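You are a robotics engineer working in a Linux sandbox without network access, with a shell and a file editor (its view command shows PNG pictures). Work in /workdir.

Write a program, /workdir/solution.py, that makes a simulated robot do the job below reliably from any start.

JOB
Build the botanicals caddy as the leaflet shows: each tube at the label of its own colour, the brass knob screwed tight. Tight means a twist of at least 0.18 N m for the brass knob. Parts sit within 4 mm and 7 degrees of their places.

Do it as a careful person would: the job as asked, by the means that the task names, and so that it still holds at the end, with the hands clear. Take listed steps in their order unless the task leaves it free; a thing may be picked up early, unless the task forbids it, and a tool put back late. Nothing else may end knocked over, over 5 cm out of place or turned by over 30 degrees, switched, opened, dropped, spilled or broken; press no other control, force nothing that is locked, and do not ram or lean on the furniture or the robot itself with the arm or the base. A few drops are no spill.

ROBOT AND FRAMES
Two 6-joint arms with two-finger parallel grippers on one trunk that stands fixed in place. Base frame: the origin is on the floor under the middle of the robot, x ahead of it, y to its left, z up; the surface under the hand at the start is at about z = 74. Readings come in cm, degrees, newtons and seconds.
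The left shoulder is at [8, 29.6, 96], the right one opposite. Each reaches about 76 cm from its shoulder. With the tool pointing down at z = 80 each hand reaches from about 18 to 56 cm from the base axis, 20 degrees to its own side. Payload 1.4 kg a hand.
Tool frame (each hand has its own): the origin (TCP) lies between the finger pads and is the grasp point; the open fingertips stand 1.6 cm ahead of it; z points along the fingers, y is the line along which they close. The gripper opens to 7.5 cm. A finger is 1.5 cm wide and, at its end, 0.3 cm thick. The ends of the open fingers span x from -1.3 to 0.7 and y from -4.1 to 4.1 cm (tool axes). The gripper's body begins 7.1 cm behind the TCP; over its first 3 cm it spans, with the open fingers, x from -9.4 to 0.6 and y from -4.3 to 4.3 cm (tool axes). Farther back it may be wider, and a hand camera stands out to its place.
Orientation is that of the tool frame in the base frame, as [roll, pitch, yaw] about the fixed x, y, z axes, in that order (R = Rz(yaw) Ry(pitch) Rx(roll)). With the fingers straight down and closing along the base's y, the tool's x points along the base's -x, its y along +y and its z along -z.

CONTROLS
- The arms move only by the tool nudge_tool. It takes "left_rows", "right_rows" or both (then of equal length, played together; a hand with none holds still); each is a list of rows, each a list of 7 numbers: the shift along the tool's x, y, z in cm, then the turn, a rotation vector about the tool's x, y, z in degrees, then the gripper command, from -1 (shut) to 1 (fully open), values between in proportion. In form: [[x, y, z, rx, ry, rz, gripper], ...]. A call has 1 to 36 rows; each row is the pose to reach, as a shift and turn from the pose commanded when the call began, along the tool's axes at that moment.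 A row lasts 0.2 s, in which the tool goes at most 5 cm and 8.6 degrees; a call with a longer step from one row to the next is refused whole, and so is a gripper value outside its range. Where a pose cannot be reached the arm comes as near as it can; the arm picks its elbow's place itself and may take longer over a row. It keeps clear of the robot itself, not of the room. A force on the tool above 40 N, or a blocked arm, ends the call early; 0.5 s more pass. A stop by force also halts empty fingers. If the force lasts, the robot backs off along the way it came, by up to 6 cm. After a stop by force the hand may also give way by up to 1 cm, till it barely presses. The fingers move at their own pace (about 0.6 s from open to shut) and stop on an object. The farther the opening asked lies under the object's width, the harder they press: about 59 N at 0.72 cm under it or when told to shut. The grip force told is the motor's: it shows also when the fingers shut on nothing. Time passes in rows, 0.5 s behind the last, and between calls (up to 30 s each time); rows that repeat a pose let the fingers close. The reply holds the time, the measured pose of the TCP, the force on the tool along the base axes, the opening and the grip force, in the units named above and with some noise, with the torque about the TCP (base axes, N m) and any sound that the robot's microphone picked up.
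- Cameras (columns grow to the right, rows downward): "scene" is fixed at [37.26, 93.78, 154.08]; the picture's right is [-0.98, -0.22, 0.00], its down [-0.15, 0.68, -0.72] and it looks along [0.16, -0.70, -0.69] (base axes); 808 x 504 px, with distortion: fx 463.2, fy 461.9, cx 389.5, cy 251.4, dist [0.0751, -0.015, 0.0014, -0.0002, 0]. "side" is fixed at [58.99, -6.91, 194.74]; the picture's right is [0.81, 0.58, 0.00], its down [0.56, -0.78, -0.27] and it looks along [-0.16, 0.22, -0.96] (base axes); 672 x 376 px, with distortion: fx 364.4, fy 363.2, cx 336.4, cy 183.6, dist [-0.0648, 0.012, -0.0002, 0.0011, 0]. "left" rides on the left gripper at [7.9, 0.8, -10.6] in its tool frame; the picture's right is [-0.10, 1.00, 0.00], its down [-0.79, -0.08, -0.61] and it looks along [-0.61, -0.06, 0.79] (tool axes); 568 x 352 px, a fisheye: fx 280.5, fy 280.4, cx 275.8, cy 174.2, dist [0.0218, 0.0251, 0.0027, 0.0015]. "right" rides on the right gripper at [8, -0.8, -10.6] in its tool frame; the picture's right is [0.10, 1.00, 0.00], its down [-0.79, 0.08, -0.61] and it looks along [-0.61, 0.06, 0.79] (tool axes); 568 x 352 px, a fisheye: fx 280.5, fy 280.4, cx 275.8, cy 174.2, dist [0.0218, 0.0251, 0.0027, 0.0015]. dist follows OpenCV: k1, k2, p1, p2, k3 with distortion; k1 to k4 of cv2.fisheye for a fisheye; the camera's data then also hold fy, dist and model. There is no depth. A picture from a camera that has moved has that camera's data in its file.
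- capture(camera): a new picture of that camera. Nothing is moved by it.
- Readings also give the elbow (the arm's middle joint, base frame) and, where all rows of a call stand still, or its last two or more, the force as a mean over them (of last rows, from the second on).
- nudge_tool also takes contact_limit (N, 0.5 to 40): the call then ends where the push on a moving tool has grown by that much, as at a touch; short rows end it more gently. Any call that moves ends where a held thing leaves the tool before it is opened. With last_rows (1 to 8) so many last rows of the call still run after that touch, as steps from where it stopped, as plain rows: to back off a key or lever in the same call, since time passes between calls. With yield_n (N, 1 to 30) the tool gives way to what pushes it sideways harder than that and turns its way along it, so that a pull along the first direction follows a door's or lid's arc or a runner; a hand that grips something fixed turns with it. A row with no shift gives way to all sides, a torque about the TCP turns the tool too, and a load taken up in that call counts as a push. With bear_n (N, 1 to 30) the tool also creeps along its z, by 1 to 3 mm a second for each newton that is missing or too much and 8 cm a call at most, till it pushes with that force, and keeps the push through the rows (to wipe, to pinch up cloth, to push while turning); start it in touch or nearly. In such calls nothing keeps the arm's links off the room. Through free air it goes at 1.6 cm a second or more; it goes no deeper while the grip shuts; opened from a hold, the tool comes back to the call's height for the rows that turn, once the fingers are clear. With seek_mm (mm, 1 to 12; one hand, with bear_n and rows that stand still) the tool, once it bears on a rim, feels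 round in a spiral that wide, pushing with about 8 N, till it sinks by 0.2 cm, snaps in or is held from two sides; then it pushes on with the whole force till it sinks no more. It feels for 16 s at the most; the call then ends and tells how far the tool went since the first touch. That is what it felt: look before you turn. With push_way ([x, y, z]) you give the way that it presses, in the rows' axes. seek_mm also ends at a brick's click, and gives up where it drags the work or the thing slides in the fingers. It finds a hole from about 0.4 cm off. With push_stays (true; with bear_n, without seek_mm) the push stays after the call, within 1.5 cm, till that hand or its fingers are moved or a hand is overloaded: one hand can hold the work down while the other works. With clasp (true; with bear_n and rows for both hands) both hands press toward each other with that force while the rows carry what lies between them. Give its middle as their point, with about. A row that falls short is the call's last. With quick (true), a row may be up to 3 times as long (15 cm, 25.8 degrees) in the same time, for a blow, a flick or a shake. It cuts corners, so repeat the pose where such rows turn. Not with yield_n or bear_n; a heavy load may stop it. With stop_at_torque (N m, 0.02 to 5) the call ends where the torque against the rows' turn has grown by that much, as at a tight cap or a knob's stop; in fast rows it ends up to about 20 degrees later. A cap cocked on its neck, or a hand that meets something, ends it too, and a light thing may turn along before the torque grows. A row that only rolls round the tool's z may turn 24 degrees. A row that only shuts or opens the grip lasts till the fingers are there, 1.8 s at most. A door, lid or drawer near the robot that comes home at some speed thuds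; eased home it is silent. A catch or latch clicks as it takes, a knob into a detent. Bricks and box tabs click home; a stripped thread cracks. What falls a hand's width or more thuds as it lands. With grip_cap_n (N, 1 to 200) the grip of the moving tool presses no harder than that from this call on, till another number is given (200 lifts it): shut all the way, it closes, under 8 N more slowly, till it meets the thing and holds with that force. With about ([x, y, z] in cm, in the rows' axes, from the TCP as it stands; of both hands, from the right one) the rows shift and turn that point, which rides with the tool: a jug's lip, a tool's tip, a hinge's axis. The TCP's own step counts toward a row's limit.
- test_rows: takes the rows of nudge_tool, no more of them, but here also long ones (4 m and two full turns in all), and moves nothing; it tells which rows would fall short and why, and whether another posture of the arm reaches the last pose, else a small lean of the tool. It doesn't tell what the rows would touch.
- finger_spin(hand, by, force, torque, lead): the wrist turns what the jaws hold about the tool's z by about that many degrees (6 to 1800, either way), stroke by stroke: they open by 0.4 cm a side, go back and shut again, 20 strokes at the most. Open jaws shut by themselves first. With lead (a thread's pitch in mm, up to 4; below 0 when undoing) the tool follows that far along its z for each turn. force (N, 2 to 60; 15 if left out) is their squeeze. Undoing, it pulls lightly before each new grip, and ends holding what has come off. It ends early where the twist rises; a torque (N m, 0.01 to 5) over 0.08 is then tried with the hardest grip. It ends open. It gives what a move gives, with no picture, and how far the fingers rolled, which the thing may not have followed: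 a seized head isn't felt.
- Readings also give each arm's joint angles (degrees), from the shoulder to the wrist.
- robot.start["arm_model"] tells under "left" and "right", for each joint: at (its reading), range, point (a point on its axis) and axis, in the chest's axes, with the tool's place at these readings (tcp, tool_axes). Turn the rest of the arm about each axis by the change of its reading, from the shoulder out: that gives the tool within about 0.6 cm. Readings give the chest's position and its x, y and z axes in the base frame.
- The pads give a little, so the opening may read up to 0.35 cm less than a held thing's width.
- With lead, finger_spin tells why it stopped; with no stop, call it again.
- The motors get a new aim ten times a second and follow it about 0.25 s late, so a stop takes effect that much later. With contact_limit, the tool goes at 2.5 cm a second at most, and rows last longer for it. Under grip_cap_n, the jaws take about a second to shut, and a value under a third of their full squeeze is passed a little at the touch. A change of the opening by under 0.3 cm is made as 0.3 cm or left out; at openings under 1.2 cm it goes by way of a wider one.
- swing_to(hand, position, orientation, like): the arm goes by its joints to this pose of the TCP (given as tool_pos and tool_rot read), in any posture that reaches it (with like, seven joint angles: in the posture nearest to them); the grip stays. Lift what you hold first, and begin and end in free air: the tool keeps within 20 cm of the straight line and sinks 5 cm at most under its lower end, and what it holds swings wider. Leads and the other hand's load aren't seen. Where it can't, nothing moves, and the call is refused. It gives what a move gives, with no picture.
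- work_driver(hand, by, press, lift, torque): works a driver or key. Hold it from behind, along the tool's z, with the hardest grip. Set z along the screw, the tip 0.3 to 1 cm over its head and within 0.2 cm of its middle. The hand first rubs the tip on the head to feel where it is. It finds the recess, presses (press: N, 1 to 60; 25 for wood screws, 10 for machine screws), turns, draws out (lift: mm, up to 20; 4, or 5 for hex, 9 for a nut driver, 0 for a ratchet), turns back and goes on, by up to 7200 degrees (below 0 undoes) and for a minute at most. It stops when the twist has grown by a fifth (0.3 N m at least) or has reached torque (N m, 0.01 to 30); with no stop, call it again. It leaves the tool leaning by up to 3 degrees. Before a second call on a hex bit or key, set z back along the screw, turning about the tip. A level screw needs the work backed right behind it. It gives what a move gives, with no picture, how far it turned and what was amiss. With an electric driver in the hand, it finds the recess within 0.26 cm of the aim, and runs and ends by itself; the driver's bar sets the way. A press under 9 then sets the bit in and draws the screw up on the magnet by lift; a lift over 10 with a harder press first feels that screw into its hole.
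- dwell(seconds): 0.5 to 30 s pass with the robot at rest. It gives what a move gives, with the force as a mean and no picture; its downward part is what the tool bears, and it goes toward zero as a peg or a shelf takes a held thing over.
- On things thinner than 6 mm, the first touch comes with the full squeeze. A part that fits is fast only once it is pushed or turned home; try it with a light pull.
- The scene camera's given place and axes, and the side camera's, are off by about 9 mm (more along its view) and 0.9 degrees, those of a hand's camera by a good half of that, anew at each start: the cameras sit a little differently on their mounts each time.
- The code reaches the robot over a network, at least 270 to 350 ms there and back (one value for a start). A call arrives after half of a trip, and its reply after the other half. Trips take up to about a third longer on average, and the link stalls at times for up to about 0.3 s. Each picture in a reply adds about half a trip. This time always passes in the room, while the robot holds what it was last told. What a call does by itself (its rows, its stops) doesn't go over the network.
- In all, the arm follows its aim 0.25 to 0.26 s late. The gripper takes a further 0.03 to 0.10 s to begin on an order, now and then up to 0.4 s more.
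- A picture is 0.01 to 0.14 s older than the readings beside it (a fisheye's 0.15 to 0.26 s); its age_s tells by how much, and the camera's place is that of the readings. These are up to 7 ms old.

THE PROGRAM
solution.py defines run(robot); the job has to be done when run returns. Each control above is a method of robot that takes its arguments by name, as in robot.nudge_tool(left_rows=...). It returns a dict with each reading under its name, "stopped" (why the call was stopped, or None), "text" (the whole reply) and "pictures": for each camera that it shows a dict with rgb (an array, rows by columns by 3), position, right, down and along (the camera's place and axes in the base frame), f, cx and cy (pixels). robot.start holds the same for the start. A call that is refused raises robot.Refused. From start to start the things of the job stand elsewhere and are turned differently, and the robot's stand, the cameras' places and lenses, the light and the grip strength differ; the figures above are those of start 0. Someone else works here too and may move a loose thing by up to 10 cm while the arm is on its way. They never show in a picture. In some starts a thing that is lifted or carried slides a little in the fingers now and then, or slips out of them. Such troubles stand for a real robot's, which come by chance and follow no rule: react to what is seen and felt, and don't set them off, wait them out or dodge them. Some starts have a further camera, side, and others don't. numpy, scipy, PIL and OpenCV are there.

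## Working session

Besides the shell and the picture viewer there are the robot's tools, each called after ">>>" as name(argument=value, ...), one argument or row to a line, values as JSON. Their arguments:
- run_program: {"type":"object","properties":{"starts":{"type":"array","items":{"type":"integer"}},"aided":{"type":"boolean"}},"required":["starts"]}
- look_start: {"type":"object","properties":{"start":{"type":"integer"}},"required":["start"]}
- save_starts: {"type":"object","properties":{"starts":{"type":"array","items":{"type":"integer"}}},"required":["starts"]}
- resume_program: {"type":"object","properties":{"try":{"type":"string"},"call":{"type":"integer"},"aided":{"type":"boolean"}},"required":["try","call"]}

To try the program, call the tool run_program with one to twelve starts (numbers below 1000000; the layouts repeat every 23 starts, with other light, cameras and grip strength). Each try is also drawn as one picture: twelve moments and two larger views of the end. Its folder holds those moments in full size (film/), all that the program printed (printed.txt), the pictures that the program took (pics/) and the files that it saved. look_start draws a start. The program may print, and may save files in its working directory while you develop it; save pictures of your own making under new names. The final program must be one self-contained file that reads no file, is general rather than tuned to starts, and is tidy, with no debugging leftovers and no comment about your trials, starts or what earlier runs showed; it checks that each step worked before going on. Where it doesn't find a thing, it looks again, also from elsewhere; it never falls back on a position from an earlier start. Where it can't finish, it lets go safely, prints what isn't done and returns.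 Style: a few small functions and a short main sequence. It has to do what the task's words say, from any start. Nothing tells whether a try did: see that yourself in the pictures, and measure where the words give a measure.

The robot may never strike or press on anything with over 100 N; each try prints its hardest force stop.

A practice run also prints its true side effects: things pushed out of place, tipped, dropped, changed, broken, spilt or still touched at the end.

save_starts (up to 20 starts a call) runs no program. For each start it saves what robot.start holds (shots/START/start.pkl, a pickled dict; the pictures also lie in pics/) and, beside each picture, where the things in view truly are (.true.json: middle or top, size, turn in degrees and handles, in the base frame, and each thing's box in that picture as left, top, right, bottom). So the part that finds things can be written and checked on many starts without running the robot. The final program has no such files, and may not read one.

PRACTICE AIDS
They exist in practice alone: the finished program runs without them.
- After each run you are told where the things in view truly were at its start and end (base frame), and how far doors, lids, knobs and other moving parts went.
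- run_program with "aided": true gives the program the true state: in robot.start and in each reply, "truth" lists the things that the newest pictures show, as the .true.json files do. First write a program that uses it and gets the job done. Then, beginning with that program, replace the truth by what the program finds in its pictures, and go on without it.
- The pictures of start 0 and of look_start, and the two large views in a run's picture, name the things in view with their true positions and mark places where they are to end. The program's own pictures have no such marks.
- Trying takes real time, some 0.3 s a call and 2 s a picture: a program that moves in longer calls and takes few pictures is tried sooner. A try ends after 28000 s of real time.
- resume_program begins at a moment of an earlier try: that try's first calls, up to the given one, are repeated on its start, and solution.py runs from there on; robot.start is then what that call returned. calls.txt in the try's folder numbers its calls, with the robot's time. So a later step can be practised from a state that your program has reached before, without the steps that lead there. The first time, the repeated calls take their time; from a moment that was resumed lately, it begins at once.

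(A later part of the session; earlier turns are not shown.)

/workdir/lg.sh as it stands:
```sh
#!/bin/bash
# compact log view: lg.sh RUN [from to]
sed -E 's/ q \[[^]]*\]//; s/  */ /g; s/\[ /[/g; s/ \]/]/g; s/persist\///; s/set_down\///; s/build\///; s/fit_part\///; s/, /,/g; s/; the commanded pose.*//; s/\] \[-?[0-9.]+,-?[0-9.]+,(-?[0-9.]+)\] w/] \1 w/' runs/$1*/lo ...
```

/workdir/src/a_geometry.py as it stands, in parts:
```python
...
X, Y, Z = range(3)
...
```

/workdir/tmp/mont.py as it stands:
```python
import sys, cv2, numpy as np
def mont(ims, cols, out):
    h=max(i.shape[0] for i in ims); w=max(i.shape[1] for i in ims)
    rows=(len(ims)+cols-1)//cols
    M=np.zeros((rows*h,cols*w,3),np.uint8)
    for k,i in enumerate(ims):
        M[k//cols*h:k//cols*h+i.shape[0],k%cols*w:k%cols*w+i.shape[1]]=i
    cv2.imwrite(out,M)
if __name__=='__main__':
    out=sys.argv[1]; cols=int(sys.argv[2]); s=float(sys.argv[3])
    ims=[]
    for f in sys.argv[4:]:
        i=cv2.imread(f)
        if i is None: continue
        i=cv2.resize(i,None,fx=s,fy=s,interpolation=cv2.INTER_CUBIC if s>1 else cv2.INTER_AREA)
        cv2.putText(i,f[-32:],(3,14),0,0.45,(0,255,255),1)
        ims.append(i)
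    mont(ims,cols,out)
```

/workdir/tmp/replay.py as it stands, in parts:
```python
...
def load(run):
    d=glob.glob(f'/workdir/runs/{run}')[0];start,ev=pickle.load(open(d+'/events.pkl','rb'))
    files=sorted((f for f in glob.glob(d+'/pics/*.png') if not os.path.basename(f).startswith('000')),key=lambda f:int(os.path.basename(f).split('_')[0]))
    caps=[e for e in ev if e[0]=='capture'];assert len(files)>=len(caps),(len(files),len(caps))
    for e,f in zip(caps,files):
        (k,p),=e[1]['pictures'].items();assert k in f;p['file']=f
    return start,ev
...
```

```bash
cd /workdir && cat tmp/ov.py; ./lg.sh 012_start101 | grep 'track base' | awk 'NR<22 || NR%12==0' | cut -c1-140; cd tmp; python3 - <<'E'
import pickle,numpy as np
s,ops=pickle.load(open('../runs/012_start101/ops.pkl','rb'))
k=0
for o in ops:
    if o[0]=='capture':
        k+=1
        if o[3]<250 and o[3]>70 or k%15==0:
            print(o[3],[(t['name'][:8],t['centre'],t.get('yaw'),t.get('tilt')) for t in o[2] if any(n in t['name'] for n in ('caddy base','guide','red-'))])
E
```

```text
"""ov.py run:call[:partname] ...  overlays after the last track at that call"""
from ev import *
from mont import mont
def crop(C,w,v,p,label,size=400,others=True):
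    c=v.pixels(C.carry(p.pose(),[(0,0,min(p.shape.drums[-1][2]/2,4.5))]))[0];d=norm(v.camera.pose()[:3,3]-mid(p))
    S=float(np.clip(size/400*d*1.1*280/v.lens['f']/max(p.shape.drums[-1][2],2*p.shape.drums[0][0],7),.9,6))
    M=np.array([[-S,0,size/2+S*c.real],[0,-S,size/2+S*c.imag]])
    if not v.camera.parent: M=np.array([[S,0,size/2-S*c.real],[0,S,size/2-S*c.imag]])
    im=cv2.warpAffine(v.lens['rgb'][...,::-1],M,(size,size),flags=cv2.INTER_CUBIC)
    if 1:
        for u in v.pixels(w.outline(v,(w.caddy() if others else [])+[p])[0][:,:3]):
            x,y=(M@(u.real,u.imag,1)).round().astype(int);cv2.rectangle(im,(x,y),(x,y+1),(0,255,0),-1)
    cv2.putText(im,label,(3,16),0,.5,(0,0,255),2);return im
def job(a):
    run,items,subs=a;C=module(subs);out={}
    for w,V,p,r in play(run,C,max(int(i[0]) for i in items)):
        for i in items:
            if r['n']==int(i[0]) and (len(i)<2 or i[1] in p.name):
                out[tuple(i)]=[crop(C,w,v,p,'%s %d %s %s'%(r['run'],r['n'],p.name[:6],[k for k,c in w.cameras.items() if c is v.camera][0])) for v in V]
    return sum(out.values(),[])
if __name__=='__main__':
    J={};subs=[a for a in sys.argv[1:] if '=>' in a]
    for a in sys.argv[1:]:
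        if '=>' not in a: r,*i=a.split(':');J.setdefault(r.replace('s','_start'),[]).append(i)
    with Pool(2) as P: mont(sum(P.map(job,[(r,i,subs) for r,i in J.items()],1),[]),4,'a.png')
 8 16.7 track base ok 87 88 at [55.32 4.93 81.1] tilt 0.0 | err [0.02 -0.07 -0.] tt 0 yawerr -0.2
 10 21.1 track base ok 85 86 at [55.5 4.89 81.1] tilt 0.0 | err [0.2 -0.11 -0.] tt 0 yawerr -0.1
 12 27.1 track base ok 84 84 at [55.53 4.89 81.1] tilt 0.0 | err [0.23 -0.11 -0.] tt 0 yawerr -0.2
 14 32.1 track base ok 89 89 at [55.55 4.88 81.1] tilt 0.0 | err [0.25 -0.12 -0.] tt 0 yawerr -0.2
 17 42.6 track base ok 80 80 at [55.52 4.95 81.1] tilt 0.0 | err [0.22 -0.05 -0.] tt 0 yawerr -0.2
 19 47.1 track base ok 77 77 at [55.6 5.01 81.1] tilt 0.0 | err [0.3 0.01 -0.] tt 0 yawerr -0.2
 21 53.0 track base ok 83 83 at [55.69 5.05 81.1] tilt 0.0 | err [0.39 0.05 -0.] tt 0 yawerr -0.1
 23 57.8 track base ok 84 84 at [55.7 5.05 81.1] tilt 0.0 | err [0.4 0.05 -0.] tt 0 yawerr -0.1
 30 69.4 track base ok 86 79 75 83 86 79 75 83 84 76 79 86 at [55.66 5.06 81.1] tilt 0.0 | err [0.36 0.06 -0.] tt 0 yawerr -0.0
 41 109.7 track base ok 76 78 76 78 79 75 at [55.49 5.13 81.13] tilt 0.0 | err [0.19 0.13 0.03] tt 0 yawerr 0.1
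 44 112.7 track base ok 79 76 80 76 77 79 at [55.5 5.13 81.13] tilt 0.0 | err [0.2 0.13 0.03] tt 0 yawerr 0.0
 49 119.7 track base ok 91 77 91 77 78 90 at [55.51 5.12 81.13] tilt 0.0 | err [0.21 0.12 0.03] tt 0 yawerr 0.0
 54 129.4 track base ok 83 77 83 76 78 82 at [55.5 5.11 81.14] tilt 0.0 | err [0.2 0.11 0.04] tt 0 yawerr 0.1
 65 152.9 track base ok 71 73 72 74 76 70 at [55.51 5.07 81.14] tilt 0.0 | err [0.21 0.07 0.04] tt 0 yawerr 0.1
 68 155.8 track base ok 65 75 68 74 76 61 at [55.52 5.04 81.14] tilt 0.0 | err [0.22 0.04 0.04] tt 0 yawerr 0.1
 73 163.2 track base ok 72 73 76 72 74 70 at [55.53 5.03 81.13] tilt 0.0 | err [0.23 0.03 0.03] tt 0 yawerr 0.0
 78 171.6 track base ok 76 70 75 70 71 75 at [55.54 5.02 81.14] tilt 0.0 | err [0.24 0.02 0.04] tt 0 yawerr 0.0
 88 195.5 track base ok 76 71 76 71 72 77 at [55.56 5.01 81.14] tilt 0.0 | err [0.26 0.01 0.04] tt 0 yawerr -0.0
 91 198.8 track base ok 76 72 77 71 72 75 at [55.57 5.01 81.14] tilt 0.0 | err [0.27 0.01 0.04] tt 0 yawerr -0.0
 97 207.1 track base ok 80 71 80 71 72 79 at [55.58 5. 81.14] tilt 0.0 | err [0.28 0. 0.04] tt 0 yawerr -0.0
 102 214.8 track base ok 77 70 77 70 71 76 at [55.59 5. 81.14] tilt 0.0 | err [0.29 -0. 0.04] tt 0 yawerr -0.0
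 124 259.9 track base ok 71 68 72 67 69 72 at [55.51 5.02 81.13] tilt 0.0 | err [0.21 0.02 0.03] tt 0 yawerr 0.1
 199 375.7 track base ok 39 37 41 35 40 35 at [55.7 4.77 81.12] tilt 0.0 | err [0.3 -0.23 0.02] tt 0 yawerr 25.5
 267 489.2 track base ok 50 57 54 62 65 53 at [55.47 5.35 81.13] tilt 0.0 | err [0.07 0.35 0.03] tt 0 yawerr -18.7
 334 581.2 track base ok 54 61 55 62 63 55 at [55.58 5.44 81.12] tilt 0.0 | err [0.18 0.44 0.02] tt 0 yawerr -15.6
 402 695.1 track base ok 49 52 51 52 53 50 at [55.55 5.27 81.12] tilt 0.0 | err [0.15 0.27 0.02] tt 0 yawerr -22.4
 464 799.7 track base ok 51 60 53 53 60 51 at [55.51 5.29 81.11] tilt 0.0 | err [0.11 0.29 0.01] tt 0 yawerr -21.2
 528 889.6 track base ok 46 42 47 41 42 46 at [55.58 5.47 81.11] tilt 0.0 | err [0.18 0.37 0.01] tt 0 yawerr -22.3
 596 989.7 track base ok 54 56 51 61 58 60 51 62 62 51 60 58 at [55.57 5.19 81.11] tilt 0.0 | err [0.07 0.09 0.01] tt 0 yawerr -24.1
 660 1090.9 track base ok 54 30 54 33 50 42 at [55.62 5.53 81.12] tilt 0.0 | err [0.12 0.43 0.02] tt 0 yawerr -23.0
 736 1195.8 track base ok 35 31 36 32 37 33 at [55.83 5.62 81.12] tilt 0.0 | err [0.33 0.52 0.02] tt 0 yawerr 21.1
 806 1311.7 track base ok 52 59 52 59 60 51 at [55.65 5.53 81.12] tilt 0.0 | err [0.15 0.43 0.02] tt 0 yawerr -21.4
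 881 1419.3 track base ok 50 53 50 58 59 59 52 58 59 51 59 57 at [55.71 5.26 81.12] tilt 0.0 | err [0.11 0.16 0.02] tt 0 yawerr -23.7
 945 1522.5 track base ok 52 64 53 63 65 52 at [55.62 5.69 81.12] tilt 0.0 | err [0.02 0.59 0.02] tt 0 yawerr -18.4
1010 1631.8 track base ok 52 62 52 64 68 51 at [55.71 5.45 81.12] tilt 0.0 | err [0.11 0.25 0.02] tt 0 yawerr -22.5
49 [('marble c', [55.3, 5.0, 81.1], 75.0, 0), ('bamboo g', [57.8, 29.1, 75.2], 81.0, 0), ('red-capp', [62.1, -20.4, 79.8], -83.0, 0)]
73 [('marble c', [55.3, 5.0, 81.1], 75.0, 0), ('bamboo g', [55.4, 4.9, 88.3], 75.0, 0), ('red-capp', [62.1, -20.4, 79.8], -83.0, 0)]
78 [('marble c', [55.3, 5.0, 81.1], 75.0, 0), ('bamboo g', [55.4, 4.9, 81.4], 75.0, 0), ('red-capp', [62.1, -20.4, 79.8], -83.0, 0)]
80 [('marble c', [55.3, 5.0, 81.1], 75.0, 0), ('bamboo g', [55.4, 4.9, 81.4], 75.0, 0), ('red-capp', [62.1, -20.4, 79.8], -83.0, 0)]
82 [('marble c', [55.3, 5.0, 81.1], 75.0, 0), ('bamboo g', [55.4, 4.9, 81.4], 75.0, 0), ('red-capp', [62.1, -20.4, 79.8], -83.0, 0)]
88 [('marble c', [55.3, 5.0, 81.1], 75.0, 0), ('bamboo g', [55.4, 4.9, 81.4], 75.0, 0), ('red-capp', [62.1, -20.4, 79.8], -83.0, 0)]
91 [('marble c', [55.3, 5.0, 81.1], 75.0, 0), ('bamboo g', [55.4, 4.9, 81.4], 75.0, 0), ('red-capp', [62.1, -20.4, 79.8], -83.0, 0)]
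97 [('marble c', [55.3, 5.0, 81.1], 75.0, 0), ('bamboo g', [55.4, 4.9, 81.4], 75.0, 0), ('red-capp', [62.1, -20.4, 79.8], -83.0, 0)]
102 [('marble c', [55.3, 5.0, 81.1], 75.0, 0), ('bamboo g', [55.4, 5.0, 81.4], 75.0, 0), ('red-capp', [62.1, -20.4, 79.8], -83.0, 0)]
105 [('marble c', [55.3, 5.0, 81.1], 75.0, 0), ('bamboo g', [55.4, 5.0, 81.4], 75.0, 0), ('red-capp', [62.1, -20.4, 79.8], -83.0, 0)]
107 [('marble c', [55.3, 5.0, 81.1], 75.0, 0), ('bamboo g', [55.4, 5.0, 81.4], 75.0, 0), ('red-capp', [62.1, -20.4, 79.8], -83.0, 0)]
113 [('marble c', [55.3, 5.0, 81.1], 75.0, 0), ('bamboo g', [55.4, 5.0, 81.4], 75.0, 0), ('red-capp', [60.4, 8.3, 95.2], -64.0, 2)]
116 [('marble c', [55.3, 5.0, 81.1], 75.0, 0), ('bamboo g', [55.4, 5.0, 81.4], 75.0, 0), ('red-capp', [60.1, 8.2, 86.9], -64.0, 0)]
124 [('marble c', [55.3, 5.0, 81.1], 75.0, 0), ('bamboo g', [55.4, 4.9, 81.4], 76.0, 0), ('red-capp', [59.8, 8.5, 84.4], -63.0, 1)]
132 [('marble c', [55.3, 5.0, 81.1], 75.0, 0), ('bamboo g', [55.3, 4.9, 81.4], 77.0, 0), ('red-capp', [60.0, 8.6, 80.8], -63.0, 0)]
137 [('marble c', [55.3, 5.0, 81.1], 75.0, 0), ('bamboo g', [55.3, 4.9, 81.4], 77.0, 0), ('red-capp', [60.0, 8.6, 80.1], -63.0, 0)]
139 [('marble c', [55.3, 5.0, 81.1], 75.0, 0), ('bamboo g', [55.3, 4.9, 81.4], 77.0, 0), ('red-capp', [60.0, 8.6, 80.1], -63.0, 0)]
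141 [('marble c', [55.3, 5.0, 81.1], 75.0, 0), ('bamboo g', [55.3, 4.9, 81.4], 77.0, 0), ('red-capp', [60.0, 8.6, 80.1], -63.0, 0)]
147 [('marble c', [55.3, 5.0, 81.1], 75.0, 0), ('bamboo g', [55.3, 4.9, 81.4], 77.0, 0), ('red-capp', [60.0, 8.6, 80.1], -63.0, 0)]
150 [('marble c', [55.3, 5.0, 81.1], 75.0, 0), ('bamboo g', [55.3, 4.9, 81.4], 77.0, 0), ('red-capp', [60.0, 8.6, 80.1], -63.0, 0)]
158 [('marble c', [55.3, 5.0, 81.1], 75.0, 0), ('bamboo g', [55.3, 4.9, 81.4], 72.0, 0), ('red-capp', [60.1, 8.3, 80.2], -63.0, 3)]
163 [('marble c', [55.3, 5.0, 81.1], 75.0, 0), ('bamboo g', [55.3, 5.0, 81.4], 66.0, 0), ('red-capp', [60.5, 7.8, 80.2], -63.0, 10)]
167 [('marble c', [55.3, 5.0, 81.1], 75.0, 0), ('bamboo g', [55.3, 5.0, 81.4], 66.0, 0), ('red-capp', [60.5, 7.8, 80.3], -63.0, 10)]
175 [('marble c', [55.3, 5.0, 81.1], 75.0, 0), ('bamboo g', [55.4, 5.1, 81.4], 59.0, 0), ('red-capp', [60.8, 7.2, 80.2], -63.0, 18)]
179 [('marble c', [55.3, 5.0, 81.1], 75.0, 0), ('bamboo g', [55.4, 5.0, 81.4], 58.0, 0), ('red-capp', [60.8, 7.1, 80.2], -64.0, 19)]
187 [('marble c', [55.4, 5.0, 81.1], 75.0, 0), ('bamboo g', [55.4, 5.0, 81.4], 55.0, 2), ('red-capp', [60.8, 6.8, 80.2], -62.0, 23)]
191 [('marble c', [55.4, 5.0, 81.1], 75.0, 0), ('bamboo g', [55.4, 5.0, 81.4], 54.0, 3), ('red-capp', [60.8, 6.8, 80.1], -61.0, 23)]
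199 [('marble c', [55.4, 5.0, 81.1], 75.0, 0), ('bamboo g', [55.4, 5.0, 81.5], 52.0, 4), ('red-capp', [60.9, 6.6, 80.1], -62.0, 26)]
203 [('marble c', [55.4, 5.0, 81.1], 75.0, 0), ('bamboo g', [55.4, 5.0, 81.5], 51.0, 5), ('red-capp', [60.9, 6.6, 80.1], -62.0, 26)]
211 [('marble c', [55.4, 5.0, 81.1], 75.0, 0), ('bamboo g', [55.3, 5.0, 81.5], 50.0, 5), ('red-capp', [60.9, 6.5, 80.1], -64.0, 27)]
215 [('marble c', [55.4, 5.0, 81.1], 75.0, 0), ('bamboo g', [55.3, 5.0, 81.5], 50.0, 5), ('red-capp', [60.9, 6.5, 80.1], -63.0, 26)]
223 [('marble c', [55.4, 5.0, 81.1], 75.0, 0), ('bamboo g', [55.4, 5.0, 81.5], 49.0, 5), ('red-capp', [60.9, 6.5, 80.1], -64.0, 27)]
227 [('marble c', [55.4, 5.0, 81.1], 75.0, 0), ('bamboo g', [55.4, 5.0, 81.5], 50.0, 5), ('red-capp', [60.9, 6.6, 80.1], -63.0, 27)]
235 [('marble c', [55.4, 5.0, 81.1], 75.0, 0), ('bamboo g', [55.4, 5.0, 81.5], 50.0, 5), ('red-capp', [60.9, 6.5, 80.1], -64.0, 27)]
242 [('marble c', [55.4, 5.0, 81.1], 75.0, 0), ('bamboo g', [55.4, 5.0, 81.5], 51.0, 5), ('red-capp', [60.9, 6.7, 80.1], -62.0, 25)]
246 [('marble c', [55.4, 5.0, 81.1], 75.0, 0), ('bamboo g', [55.4, 5.0, 81.5], 51.0, 5), ('red-capp', [60.9, 6.7, 80.1], -62.0, 25)]
249 [('marble c', [55.4, 5.0, 81.1], 75.0, 0), ('bamboo g', [55.4, 5.0, 81.5], 51.0, 5), ('red-capp', [60.9, 6.7, 80.1], -62.0, 25)]
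275 [('marble c', [55.4, 5.0, 81.1], 75.0, 0), ('bamboo g', [55.4, 5.1, 81.4], 56.0, 0), ('red-capp', [60.9, 7.0, 80.2], -58.0, 21)]
355 [('marble c', [55.4, 5.0, 81.1], 75.0, 0), ('bamboo g', [55.4, 5.1, 81.4], 62.0, 0), ('red-capp', [60.7, 7.4, 80.2], -58.0, 16)]
442 [('marble c', [55.4, 5.0, 81.1], 75.0, 0), ('bamboo g', [55.4, 5.1, 81.4], 57.0, 0), ('red-capp', [60.8, 7.0, 80.2], -57.0, 20)]
516 [('marble c', [55.4, 5.0, 81.1], 75.0, 0), ('bamboo g', [55.5, 5.1, 81.4], 57.0, 0), ('red-capp', [60.9, 7.0, 80.2], -57.0, 20)]
600 [('marble c', [55.5, 5.1, 81.1], 75.0, 0), ('bamboo g', [55.4, 5.1, 81.5], 53.0, 3), ('red-capp', [60.9, 6.8, 80.1], -60.0, 23)]
688 [('marble c', [55.5, 5.1, 81.1], 75.0, 0), ('bamboo g', [55.5, 5.1, 81.4], 54.0, 2), ('red-capp', [61.0, 6.8, 80.2], -60.0, 23)]
774 [('marble c', [55.5, 5.1, 81.1], 74.0, 0), ('bamboo g', [55.5, 5.1, 81.5], 53.0, 3), ('red-capp', [60.9, 6.9, 80.1], -60.0, 23)]
866 [('marble c', [55.6, 5.1, 81.1], 74.0, 0), ('bamboo g', [55.6, 5.2, 81.5], 49.0, 5), ('red-capp', [61.1, 6.6, 80.1], -64.0, 27)]
949 [('marble c', [55.6, 5.1, 81.1], 74.0, 0), ('bamboo g', [55.6, 5.2, 81.4], 56.0, 0), ('red-capp', [61.0, 7.0, 80.2], -58.0, 20)]
1032 [('marble c', [55.6, 5.2, 81.1], 74.0, 0), ('bamboo g', [55.6, 5.2, 81.5], 51.0, 5), ('red-capp', [61.1, 6.7, 80.1], -63.0, 26)]
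```

View /workdir/runs/012_start101/film.png

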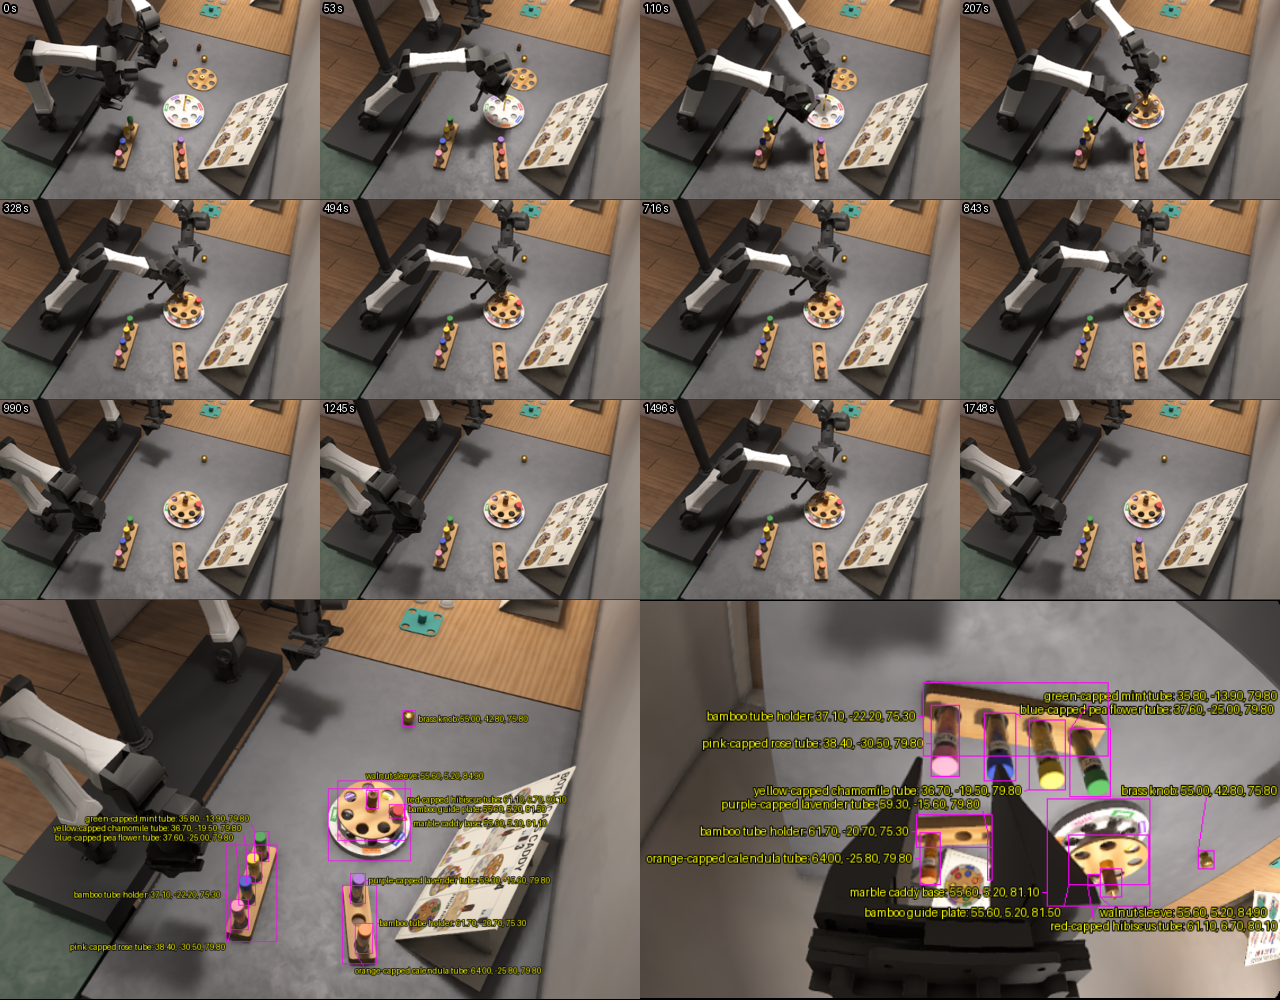

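```bash
cd /workdir/tmp && cat ev.py && cat > fin.py <<'E'
import pickle,numpy as np,glob,sys
L=("blue", "red", "yellow", "purple", "green", "pink", "orange")
for r in sorted(glob.glob('../runs/'+sys.argv[1])):
    s,ops=pickle.load(open(r+'/ops.pkl','rb'));Y=[]
    for o in ops:
        if o[0]=='capture':
            T=o[2];g=lambda n:next((t for t in T if n in t['name']),None);b,p=g('caddy base'),g('guide')
            if p and abs(p['centre'][2]-81.4)<.3:
                y=round((p['yaw']-b['yaw']+360/14)%(360/7)-360/14)
                if not Y or Y[-1]!=y:Y.append(y)
    E=[]
    for k,c in enumerate(L):
        t=g(c+'-c');a=np.radians(b['yaw']-90+k*360/7);d=(complex(*t['centre'][:2])-complex(*b['centre'][:2]))*np.exp(-1j*a)-5.8
        if abs(d)<3:E.append('%.2f/%.2f/%d'%(d.real,d.imag,t['tilt']))
    print(r[8:],'plate yaw',Y[:30],'\n   ',' '.join(E))
E
python3 fin.py '01[02]*'
```

```text
"""ev.py [-v] 'a=>b' ... : replays op logs through the current code with textual substitutions"""
import glob,sys,pickle,time,types,os
import numpy as np,cv2
from numpy.linalg import norm,inv
from multiprocessing import Pool
cv2.setNumThreads(1);np.set_printoptions(suppress=True,precision=2,linewidth=190)
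def module(subs=()):
    src=''.join(open(f).read() for f in sorted(glob.glob('/workdir/src/[a-y]_*.py')))
    for s in subs:
        a,b=s.split('=>');assert a in src,a;src=src.replace(a,b)
    m=types.ModuleType('core');exec(compile(src,'core','exec'),m.__dict__);return m
KEY=lambda p:{'base':'caddy base','guide plate':'guide plate','knob':'brass knob'}.get(p.name) or ('walnut sleeve' if 'sleeve' in p.name else p.colour+'-capped')
def mid(p): return (p.pose()@(0,0,{'knob':3.55}.get(p.name,p.shape.drums[-1][2])/2,1))[:3]
def tru(p,T):
    L=[t for t in T if KEY(p) in t['name']];return min(L,key=lambda t:norm(mid(p)-t['centre'])) if L else None
def err(w,p,T):
    t,b=tru(p,T),tru(w.base,T)
    if t is None or b is None: return np.full(3,np.nan)
    return mid(p)-t['centre']-(0 if p is w.base else mid(w.base)-b['centre'])
def play(run,C,upto=1e9):
    start,ops=pickle.load(open(f'/workdir/runs/{run}/ops.pkl','rb'));w=C.World(types.SimpleNamespace(start=start));C.Arm.grip=lambda s,o:None
    files=iter(sorted((f for f in glob.glob(f'/workdir/runs/{run}/pics/*.png') if not os.path.basename(f).startswith('000')),key=lambda f:int(os.path.basename(f).split('_')[0])))
    for o in ops:
        if o[0]=='capture':
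            for k,l in o[1]: l['file']=next(files);assert k in l['file']
    ms=[];fit=w.fit
    def fit2(*a,**k): m=fit(*a,**k);ms.append(m[0]);return m
    w.fit=fit2
    for side,arm in w.arms.items(): w.fit(C.View(w.cameras[side],start['pictures'][side]),[C.Fingers(w.belief,np.eye(4),parent=arm)])
    for i,(op,*a) in enumerate(ops):
        if op=='read': w.arms[a[0]].read(a[1])
        elif op=='grab': w.arms[a[0]].take(w.parts[a[1]])
        elif op=='seat':
            p=w.parts[a[0]];arm=[x for x in w.arms.values() if x.load is p]
            if arm: arm[0].move=lambda *a,**k:None;C.let_go(w,arm[0],a[1])
            else: p.put(a[1],(0.03,0.03,0.3,0.3,0.3,0),w.base)
        elif op=='put':
            w.parts[a[0]].put(a[1],a[2],w.base if a[3] else None)
            for x in w.arms.values():
                if x.load is w.parts[a[0]]: x.load=None
        elif op=='capture':
            if a[2]>upto: return
            V=[C.View(w.cameras[k],dict(l,rgb=cv2.imread(l['file'])[...,::-1].copy())) for k,l in a[0]];T,n=a[1:]
        elif op=='find': w.find(V,w.parts[a[0]])
        elif op=='track' and w.parts[a[0]] in w.known() and w.base.anchor is not None:
            p=w.parts[a[0]];ms.clear()
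            if p is w.plate and p.parent is w.base and 'enter' in a[1]: continue
            ok=w.track(V,p);t=tru(p,T)
            yield w,V,p,dict(run=run[-3:].strip('t'),n=n,name=p.name,kind=p.name.split()[-1],where=a[1],ok=ok,m=list(ms),err=err(w,p,T),tilt=np.degrees(np.arccos(min(p.pose()[2,2],1))),tt=t['tilt'] if t else np.nan,held=p.parent not in(None,w.base),T=T)
def one(x): return [dict(r,T=None) for *_,r in play(x[0],module(x[1]))]
def fm(r): return '%s %d %s %s %s err%s tilt %.1f/%s %s'%(r['run'],r['n'],r['name'],r['where'].split('/')[-2:][0],'ok' if r['ok'] else 'LOST',r['err'],r['tilt'],r['tt'],' '.join('-' if m is None else '%.2f'%m for m in r['m']))
def report(R,v):
    for title,sel in (('held',lambda r:r['held'] and 'enter' in r['where']),('seated',lambda r:not r['held'] and 'set_down' in r['where'] and 'enter' not in r['where'])):
        s=title
        for k in ('sleeve','plate','tube','knob'):
            L=[r for r in R if sel(r) and r['kind']==k and norm(r['err'])<3];E=np.array([r['err'] for r in L]).reshape(-1,3);h=norm(E[:,:2],axis=1)
            if L: s+=' | %s xy %.2f/%.2f z %+.2f~%.2f t %.1f'%(k[:2],np.sqrt((h**2).mean()),h.max(),E[:,2].mean(),E[:,2].std(),np.sqrt(np.mean([(r['tilt']-r['tt'])**2 for r in L])))
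            if v: [print('   ',fm(r)) for r in L if norm(r['err'][:2])>.22 or abs(r['err'][2])>.3]
        print(s)
    L=[r for r in R if not r['ok'] and 'tighten' not in r['where']];print('lost',len(L),' '.join('%s:%d:%s'%(r['run'],r['n'],r['name'][:3]) for r in L))
if __name__=='__main__':
    runs=os.environ.get('RUNS','010*');runs=[os.path.basename(os.path.dirname(f)) for g in runs.split() for f in sorted(glob.glob(f'/workdir/runs/{g}/ops.pkl'))]
    subs=[a for a in sys.argv[1:] if '=>' in a]
    with Pool(2) as P: R=sum(P.map(one,[(r,subs) for r in runs],1),[])
    pickle.dump(R,open('last.pkl','wb'));report(R,'-v' in sys.argv)
010_start49 plate yaw [3, -2, -1, 1, 0] 
    -0.09/-0.10/0 0.01/0.08/0 -0.01/0.01/0 0.06/0.13/0 0.07/0.04/0 0.15/-0.08/0 -0.08/0.09/0
010_start56 plate yaw [1, -1, 0, 1, -1, 1] 
    -0.00/-0.10/0 -0.10/-0.03/0 0.09/0.09/0 0.15/-0.01/0 -0.08/0.03/0 0.02/-0.00/0 0.03/-0.01/0
010_start57 plate yaw [0, 2, 0, -1, 0, 1, 0] 
    -0.07/-0.08/0 -0.01/0.03/0 0.08/0.20/0 -0.16/0.16/11 0.15/-0.05/0 -0.09/-0.01/0 -0.00/-0.15/0
010_start60 plate yaw [1, -2, -1, 0, -2, -1, 0, 1] 
    0.03/-0.01/0 -0.06/0.11/0 -0.04/0.15/0 0.05/-0.03/0 0.03/-0.08/0 0.04/-0.00/0 -0.00/0.04/0
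010_start62 plate yaw [1, 0, 1, 2, 0] 
    -0.19/-0.01/0 -0.06/0.11/0 -0.13/0.03/0 -0.03/0.18/0 0.12/0.01/0 0.15/0.03/0 0.05/-0.15/0
010_start68 plate yaw [0, -2, 0, 1, 0, -1, 0, -2] 
    -0.19/0.01/0 -0.12/0.13/0 0.12/-0.02/0 0.11/-0.13/0 0.06/-0.13/0 -0.01/-0.01/0 0.01/-0.08/0
012_start101 plate yaw [0, 1, 2, -3, -9, -16, -17, -20, -21, -23, -24, -25, 25, -25, -24, -20, -19, -18, -19, -18, -19, -20, -19, -15, -18, -17, -18, -17, -15, -13] 
    -0.43/-2.11/27 -0.50/-2.64/1
012_start102 plate yaw [0, 1, 0, 2, 0, 1, 2, 0, 1, 0, 1, 0, -1, 1, 2, 8, 17, 18] 
    -0.24/1.63/20 -0.25/1.62/20 -0.25/1.57/20 -0.21/1.55/20 -0.28/1.66/21
012_start103 plate yaw [0, 1, 0, 1] 
    -0.11/0.14/0 -0.04/0.13/0 0.03/0.11/0 -0.06/0.17/0 0.07/0.02/0 0.12/0.07/0 0.02/-0.01/0
012_start106 plate yaw [0, 1, -1, 0, -1, 1, 2, 1, -1, 0, 1, 0, 1] 
    -0.09/-0.10/0 -0.09/0.07/0 -0.11/0.06/0 0.02/0.17/0 0.08/0.11/0 0.04/0.10/0 0.07/-0.07/0
012_start108 plate yaw [1, 0, 1, 2, 0, 1, 0, 1, 0] 
    -0.09/-0.00/0 0.07/-0.04/0 0.08/0.10/0 0.02/0.10/0 0.09/-0.08/0 0.02/0.09/0 -0.03/-0.09/0
012_start109 plate yaw [0, 1, 2, 1, 0, -4, 0, -2, 0, -1, 0, 1, 0, -1] 
    0.10/-0.10/0 -0.10/-0.03/0 -0.15/-0.06/0 -0.11/0.08/0 0.10/-0.06/0 0.14/-0.08/0 -0.04/-0.09/0
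012_start114 plate yaw [0] 
    
012_start95 plate yaw [0, 1, 2, 1, 0, -2, -1, 0, -1] 
    0.01/0.00/0 0.01/0.08/0 -0.01/0.01/0 0.02/-0.01/0 -0.06/-0.02/0 0.02/-0.01/0 0.00/0.03/0
```

```bash
cd /workdir && ./lg.sh 012_start102 | grep 'PLAN\|TROUBLE' | head -24; ./lg.sh 012_start102 255 350 | grep -v 'trim\|go_look' | grep  'pink\| r \|TROU\|base' | cut -c1-140
```

```text
 31 88.7 PLAN left sleeve cost 1.5 tilt 55
 55 131.8 PLAN left guide plate cost 7.7 tilt 50
 81 176.0 PLAN left sleeve cost 8.7 tilt 55
 106 228.1 PLAN right orange tube cost 9.2 tilt 60
 137 283.5 PLAN right red tube cost 0.3 tilt 45
 165 335.7 PLAN right green tube cost 2.8 tilt 50
 199 396.6 PLAN right purple tube cost 0.2 tilt 40
 244 467.7 PLAN right yellow tube cost 0.6 tilt 40
 274 523.3 PLAN right pink tube cost 14.4 tilt 65
 300 574.5 TROUBLE the pink tube is not where it should be
 326 628.8 TROUBLE the pink tube is not where it should be
 419 779.2 TROUBLE the pink tube doesn't go in
 426 800.6 TROUBLE the place of the pink tube is out of reach
 433 817.0 TROUBLE the place of the pink tube is out of reach
 440 833.4 TROUBLE the place of the pink tube is out of reach
 447 849.8 TROUBLE the place of the pink tube is out of reach
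 454 866.2 TROUBLE the place of the pink tube is out of reach
 454 866.2 TROUBLE there is no getting on with the pink tube
 255 496.6 r enter/lower/move 17 [57.2 -4.7 91.7] miss [-0.03 0.03 0.11] F [2.3,1.2,1.6] 0.03 w 2.46
 257 496.6 track base ok 61 59 62 58 61 59 at [63.19 -3.22 81.11] tilt 0.0 | err [0.19 0.18 0.01] tt 0 yawerr 0.1
 258 500.2 r enter/lower/move 5 [57.2 -4.8 91.1] miss [0.05 -0.15 0.08] F [4.4,3.2,1.4] -0.02 w 2.46
 259 503.2 r enter/lower/move 11 [57.3 -4.8 89.6] miss [0.02 -0.03 0.21] F [0.4,-0.3,1.4] 0.0 w 2.46
 261 503.2 track base ok 61 63 61 63 64 61 at [63.2 -3.24 81.11] tilt 0.0 | err [0.2 0.16 0.01] tt 0 yawerr 0.2
 262 508.4 r enter/lower/move 14 [57.1 -4.9 86.3] miss [-0.18 -0.05 0.12] F [-1.1,-1.3,0.5] -0.02 w 2.46
 267 516.5 r enter/lower/move 12 [57.2 -4.8 84.7] miss [-0.09 -0. 0.22] F [0.9,1.0,4.0] 0.01 w 2.46
 269 516.5 track base ok 61 59 62 59 60 59 at [63.21 -3.23 81.11] tilt 0.0 | err [0.21 0.17 0.01] tt 0 yawerr 0.1
 270 519.9 r lower/move 4 [57.4 -4.7 84.7] miss [-0.31 -0.24 0.15] F [-8.2,-4.7,2.0] 0.06 w 2.46
 271 521.1 r let_go/grip 1 [57.5 -4.6 84.5] F [-4.0,-1.6,-0.4] -0.02 w 3.56
 272 523.3 r let_go/move 7 [57.4 -4.6 86.7] miss [-0.07 0.02 -0.81] F [-0.1,-0.2,-0.5] -0.04 w 3.56
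 274 523.3 track base ok 59 56 59 55 57 57 at [63.21 -3.23 81.11] tilt 0.0 | err [0.21 0.17 0.01] tt 0 yawerr 0.1
 274 523.3 PLAN right pink tube cost 14.4 tilt 65
 275 532.3 r pick_up/travel 25 [37. -29.3 89.9] miss [0.09 0.01 0.1] F [-0.7,-0.2,1.8] -0.06 w 4.75
 276 532.3 track pink tube ok 52 50 at [38.52 -27.36 79.86] tilt 0.1 | err [-0.09 0.16 0.05] tt 0
 277 535.0 r pick_up/move 7 [38.1 -28. 86.1] miss [-0.14 -0.08 0.08] F [0.0,-0.5,2.6] 0.02 w 4.75
 278 535.0 track pink tube ok 61 58 at [38.52 -27.37 79.87] tilt 0.0 | err [-0.1 0.15 0.06] tt 0
 279 537.8 r pick_up/move 7 [38.2 -27.7 84.4] miss [0.05 0.06 -0.06] F [0.4,-1.4,1.8] 0.03 w 4.75
 280 539.5 r pick_up/take/grip 1 [38.1 -27.7 84.3] F [-0.1,-0.8,0.2] 0.01 w 2.49
 281 542.1 r pick_up/move 9 [37.8 -27.6 87.2] miss [-0.26 0.01 -0.06] F [0.3,1.0,-2.5] 0.0 w 2.49
 282 548.7 r travel 29 [68.6 -4.9 99.3] miss [0.05 -0.18 -0.22] F [-7.3,-2.1,-1.3] 0.07 w 2.46
 284 548.7 track base ok 61 0 62 0 0 62 at [63.23 -3.24 81.11] tilt 0.0 | err [0.23 0.16 0.01] tt 0 yawerr 0.2
 284 548.7 track pink tube ok 39 56 52 40 58 0 at [69.17 -4.52 95.07] tilt 2.5 | err [-0.15 0.41 0.06] tt 3
 285 554.2 r enter/lower/move 16 [68.3 -4.9 91.7] miss [-0.23 -0.09 0.19] F [-3.8,-1.4,0.9] -0.01 w 2.46
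 287 554.2 track base ok 60 49 60 49 57 54 at [63.22 -3.2 81.11] tilt 0.0 | err [0.22 0.2 0.01] tt 0 yawerr 0.3
 287 554.2 track pink tube ok 50 62 58 38 58 50 at [68.75 -4.73 87.03] tilt 0.9 | err [-0.07 0.18 -0.08] tt 1
 288 557.6 r enter/lower/move 5 [68.6 -4.8 90.8] miss [0.01 -0.08 -0.09] F [-2.3,-0.8,0.8] -0.02 w 2.46
 290 561.8 r enter/lower/move 11 [68.5 -4.8 89.2] miss [-0.05 -0. -0.01] F [0.7,-0.8,0.6] 0.0 w 2.46
 292 561.8 track base ok 60 49 60 53 54 60 at [63.22 -3.21 81.11] tilt 0.0 | err [0.22 0.19 0.01] tt 0 yawerr 0.6
 292 561.8 track pink tube ok 40 54 51 40 59 39 at [68.89 -4.36 84.84] tilt 0.2 | err [-0.03 0.15 -0.07] tt 0
 293 566.9 r enter/lower/move 13 [68.4 -4.7 86.] miss [-0.11 0.01 -0.1] F [0.3,-0.6,0.9] -0.02 w 2.46
 298 574.5 r enter/lower/move 10 [68.5 -4.7 84.5] miss [-0.03 -0.06 0.09] F [0.4,-0.3,1.6] -0.06 w 2.46
 300 574.5 track base ok 59 42 60 43 43 55 at [63.22 -3.19 81.11] tilt 0.0 | err [0.22 0.21 0.01] tt 0 yawerr 0.6
 300 574.5 track pink tube LOST 0 0 0 0 0 0 at [68.88 -4.32 80.08] tilt 0.1 | err [-0.04 0.07 -0.13] tt 0
 300 574.5 TROUBLE the pink tube is not where it should be
 306 588.9 track base ok 62 67 57 76 69 67 57 77 76 57 67 69 at [63.04 -2.99 81.12] tilt 0.0 | err [0.04 0.41 0.02] tt 0 yawerr 0.5
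 308 604.1 r travel 28 [68.5 -5.1 98.6] miss [-0.03 -0.13 -0.68] F [-6.5,-1.4,-1.2] -0.04 w 2.46
 310 604.1 track base ok 62 0 61 0 0 61 at [63.04 -3. 81.12] tilt 0.0 | err [0.04 0.4 0.02] tt 0 yawerr 0.4
 310 604.1 track pink tube ok 40 60 42 52 59 39 at [68.95 -4.64 94.25] tilt 1.6 | err [0.11 0.15 -0.06] tt 2
 311 609.2 r enter/lower/move 14 [68.4 -4.6 91.5] miss [0.06 -0.02 0.] F [-6.7,-2.1,-0.6] 0.0 w 2.46
 313 609.2 track base ok 60 58 60 58 58 60 at [63.05 -2.98 81.12] tilt 0.0 | err [0.05 0.42 0.02] tt 0 yawerr 0.5
 313 609.2 track pink tube ok 56 59 57 57 56 57 at [68.73 -4.14 86.89] tilt 0.2 | err [0.09 0.04 -0.12] tt 1
 314 612.4 r enter/lower/move 4 [68.3 -4.6 91.] miss [0.01 -0.17 0.11] F [0.3,1.1,1.3] -0.03 w 2.46
 319 619.8 r enter/lower/move 9 [68.2 -4.6 89.1] miss [-0.09 -0.14 -0.1] F [-0.7,1.0,0.9] -0.02 w 2.44
 321 619.8 track base ok 59 50 59 50 52 58 at [63.04 -2.94 81.12] tilt 0.0 | err [0.04 0.46 0.02] tt 0 yawerr 0.4
 321 619.8 track pink tube ok 59 61 56 59 60 56 at [68.63 -4.15 84.77] tilt 0.2 | err [0.08 -0. -0.15] tt 1
 322 624.8 r enter/lower/move 13 [68.2 -4.6 85.8] miss [-0.26 0.13 -0.29] F [-0.2,-0.5,0.8] -0.02 w 2.44
 324 628.8 r enter/lower/move 10 [68.3 -4.6 84.5] miss [-0.03 -0.02 0.11] F [1.9,0.4,1.8] -0.04 w 2.44
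 326 628.8 track base ok 59 44 60 43 43 59 at [63.05 -2.92 81.12] tilt 0.0 | err [0.05 0.48 0.02] tt 0 yawerr 0.4
 326 628.8 track pink tube LOST 0 0 0 0 0 0 at [68.75 -4.14 80.12] tilt 0.2 | err [0.1 0.08 -0.1] tt 1
 326 628.8 TROUBLE the pink tube is not where it should be
 332 643.2 track base ok 67 65 57 77 69 66 57 77 77 56 66 70 at [63. -3.03 81.12] tilt 0.0 | err [-0. 0.37 0.02] tt 0 yawerr -0.1
 334 658.4 r travel 28 [68.4 -5.3 99.] miss [-0.05 -0.28 -0.21] F [-6.3,-2.0,-2.1] -0.04 w 2.44
 336 658.4 track base ok 61 0 61 0 0 61 at [63. -3.03 81.12] tilt 0.0 | err [-0. 0.37 0.02] tt 0 yawerr -0.1
 336 658.4 track pink tube ok 44 58 46 57 57 44 at [68.86 -4.89 94.68] tilt 1.7 | err [0.15 0.14 -0.14] tt 2
 337 663.6 r enter/lower/move 15 [68.3 -4.6 91.4] miss [-0.01 0.03 -0.09] F [-7.0,-2.5,0.1] -0.03 w 2.44
 339 663.6 track base ok 59 55 59 55 55 58 at [63. -2.99 81.12] tilt 0.0 | err [0. 0.41 0.02] tt 0 yawerr -0.0
 339 663.6 track pink tube ok 55 59 56 58 57 55 at [68.61 -4.24 86.76] tilt 0.1 | err [0.11 0.04 -0.06] tt 1
 340 666.8 r enter/lower/move 4 [68.2 -4.7 90.6] miss [-0.05 -0.09 -0.26] F [-2.6,-1.7,0.0] 0.01 w 2.44
 344 673.5 r enter/lower/move 10 [68.3 -4.6 89.2] miss [-0.02 0.08 0.] F [4.6,0.9,0.3] 0.05 w 2.44
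 346 673.5 track base ok 58 48 59 51 52 59 at [62.99 -2.9 81.12] tilt 0.0 | err [-0.01 0.5 0.02] tt 0 yawerr 0.9
 346 673.5 track pink tube ok 54 49 54 52 54 49 at [68.73 -4.1 84.91] tilt 0.1 | err [0.04 0.1 -0.11] tt 1
 347 678.5 r enter/lower/move 13 [68.3 -4.5 86.2] miss [0.1 -0.3 0.15] F [3.2,1.0,1.1] -0.04 w 2.44
```

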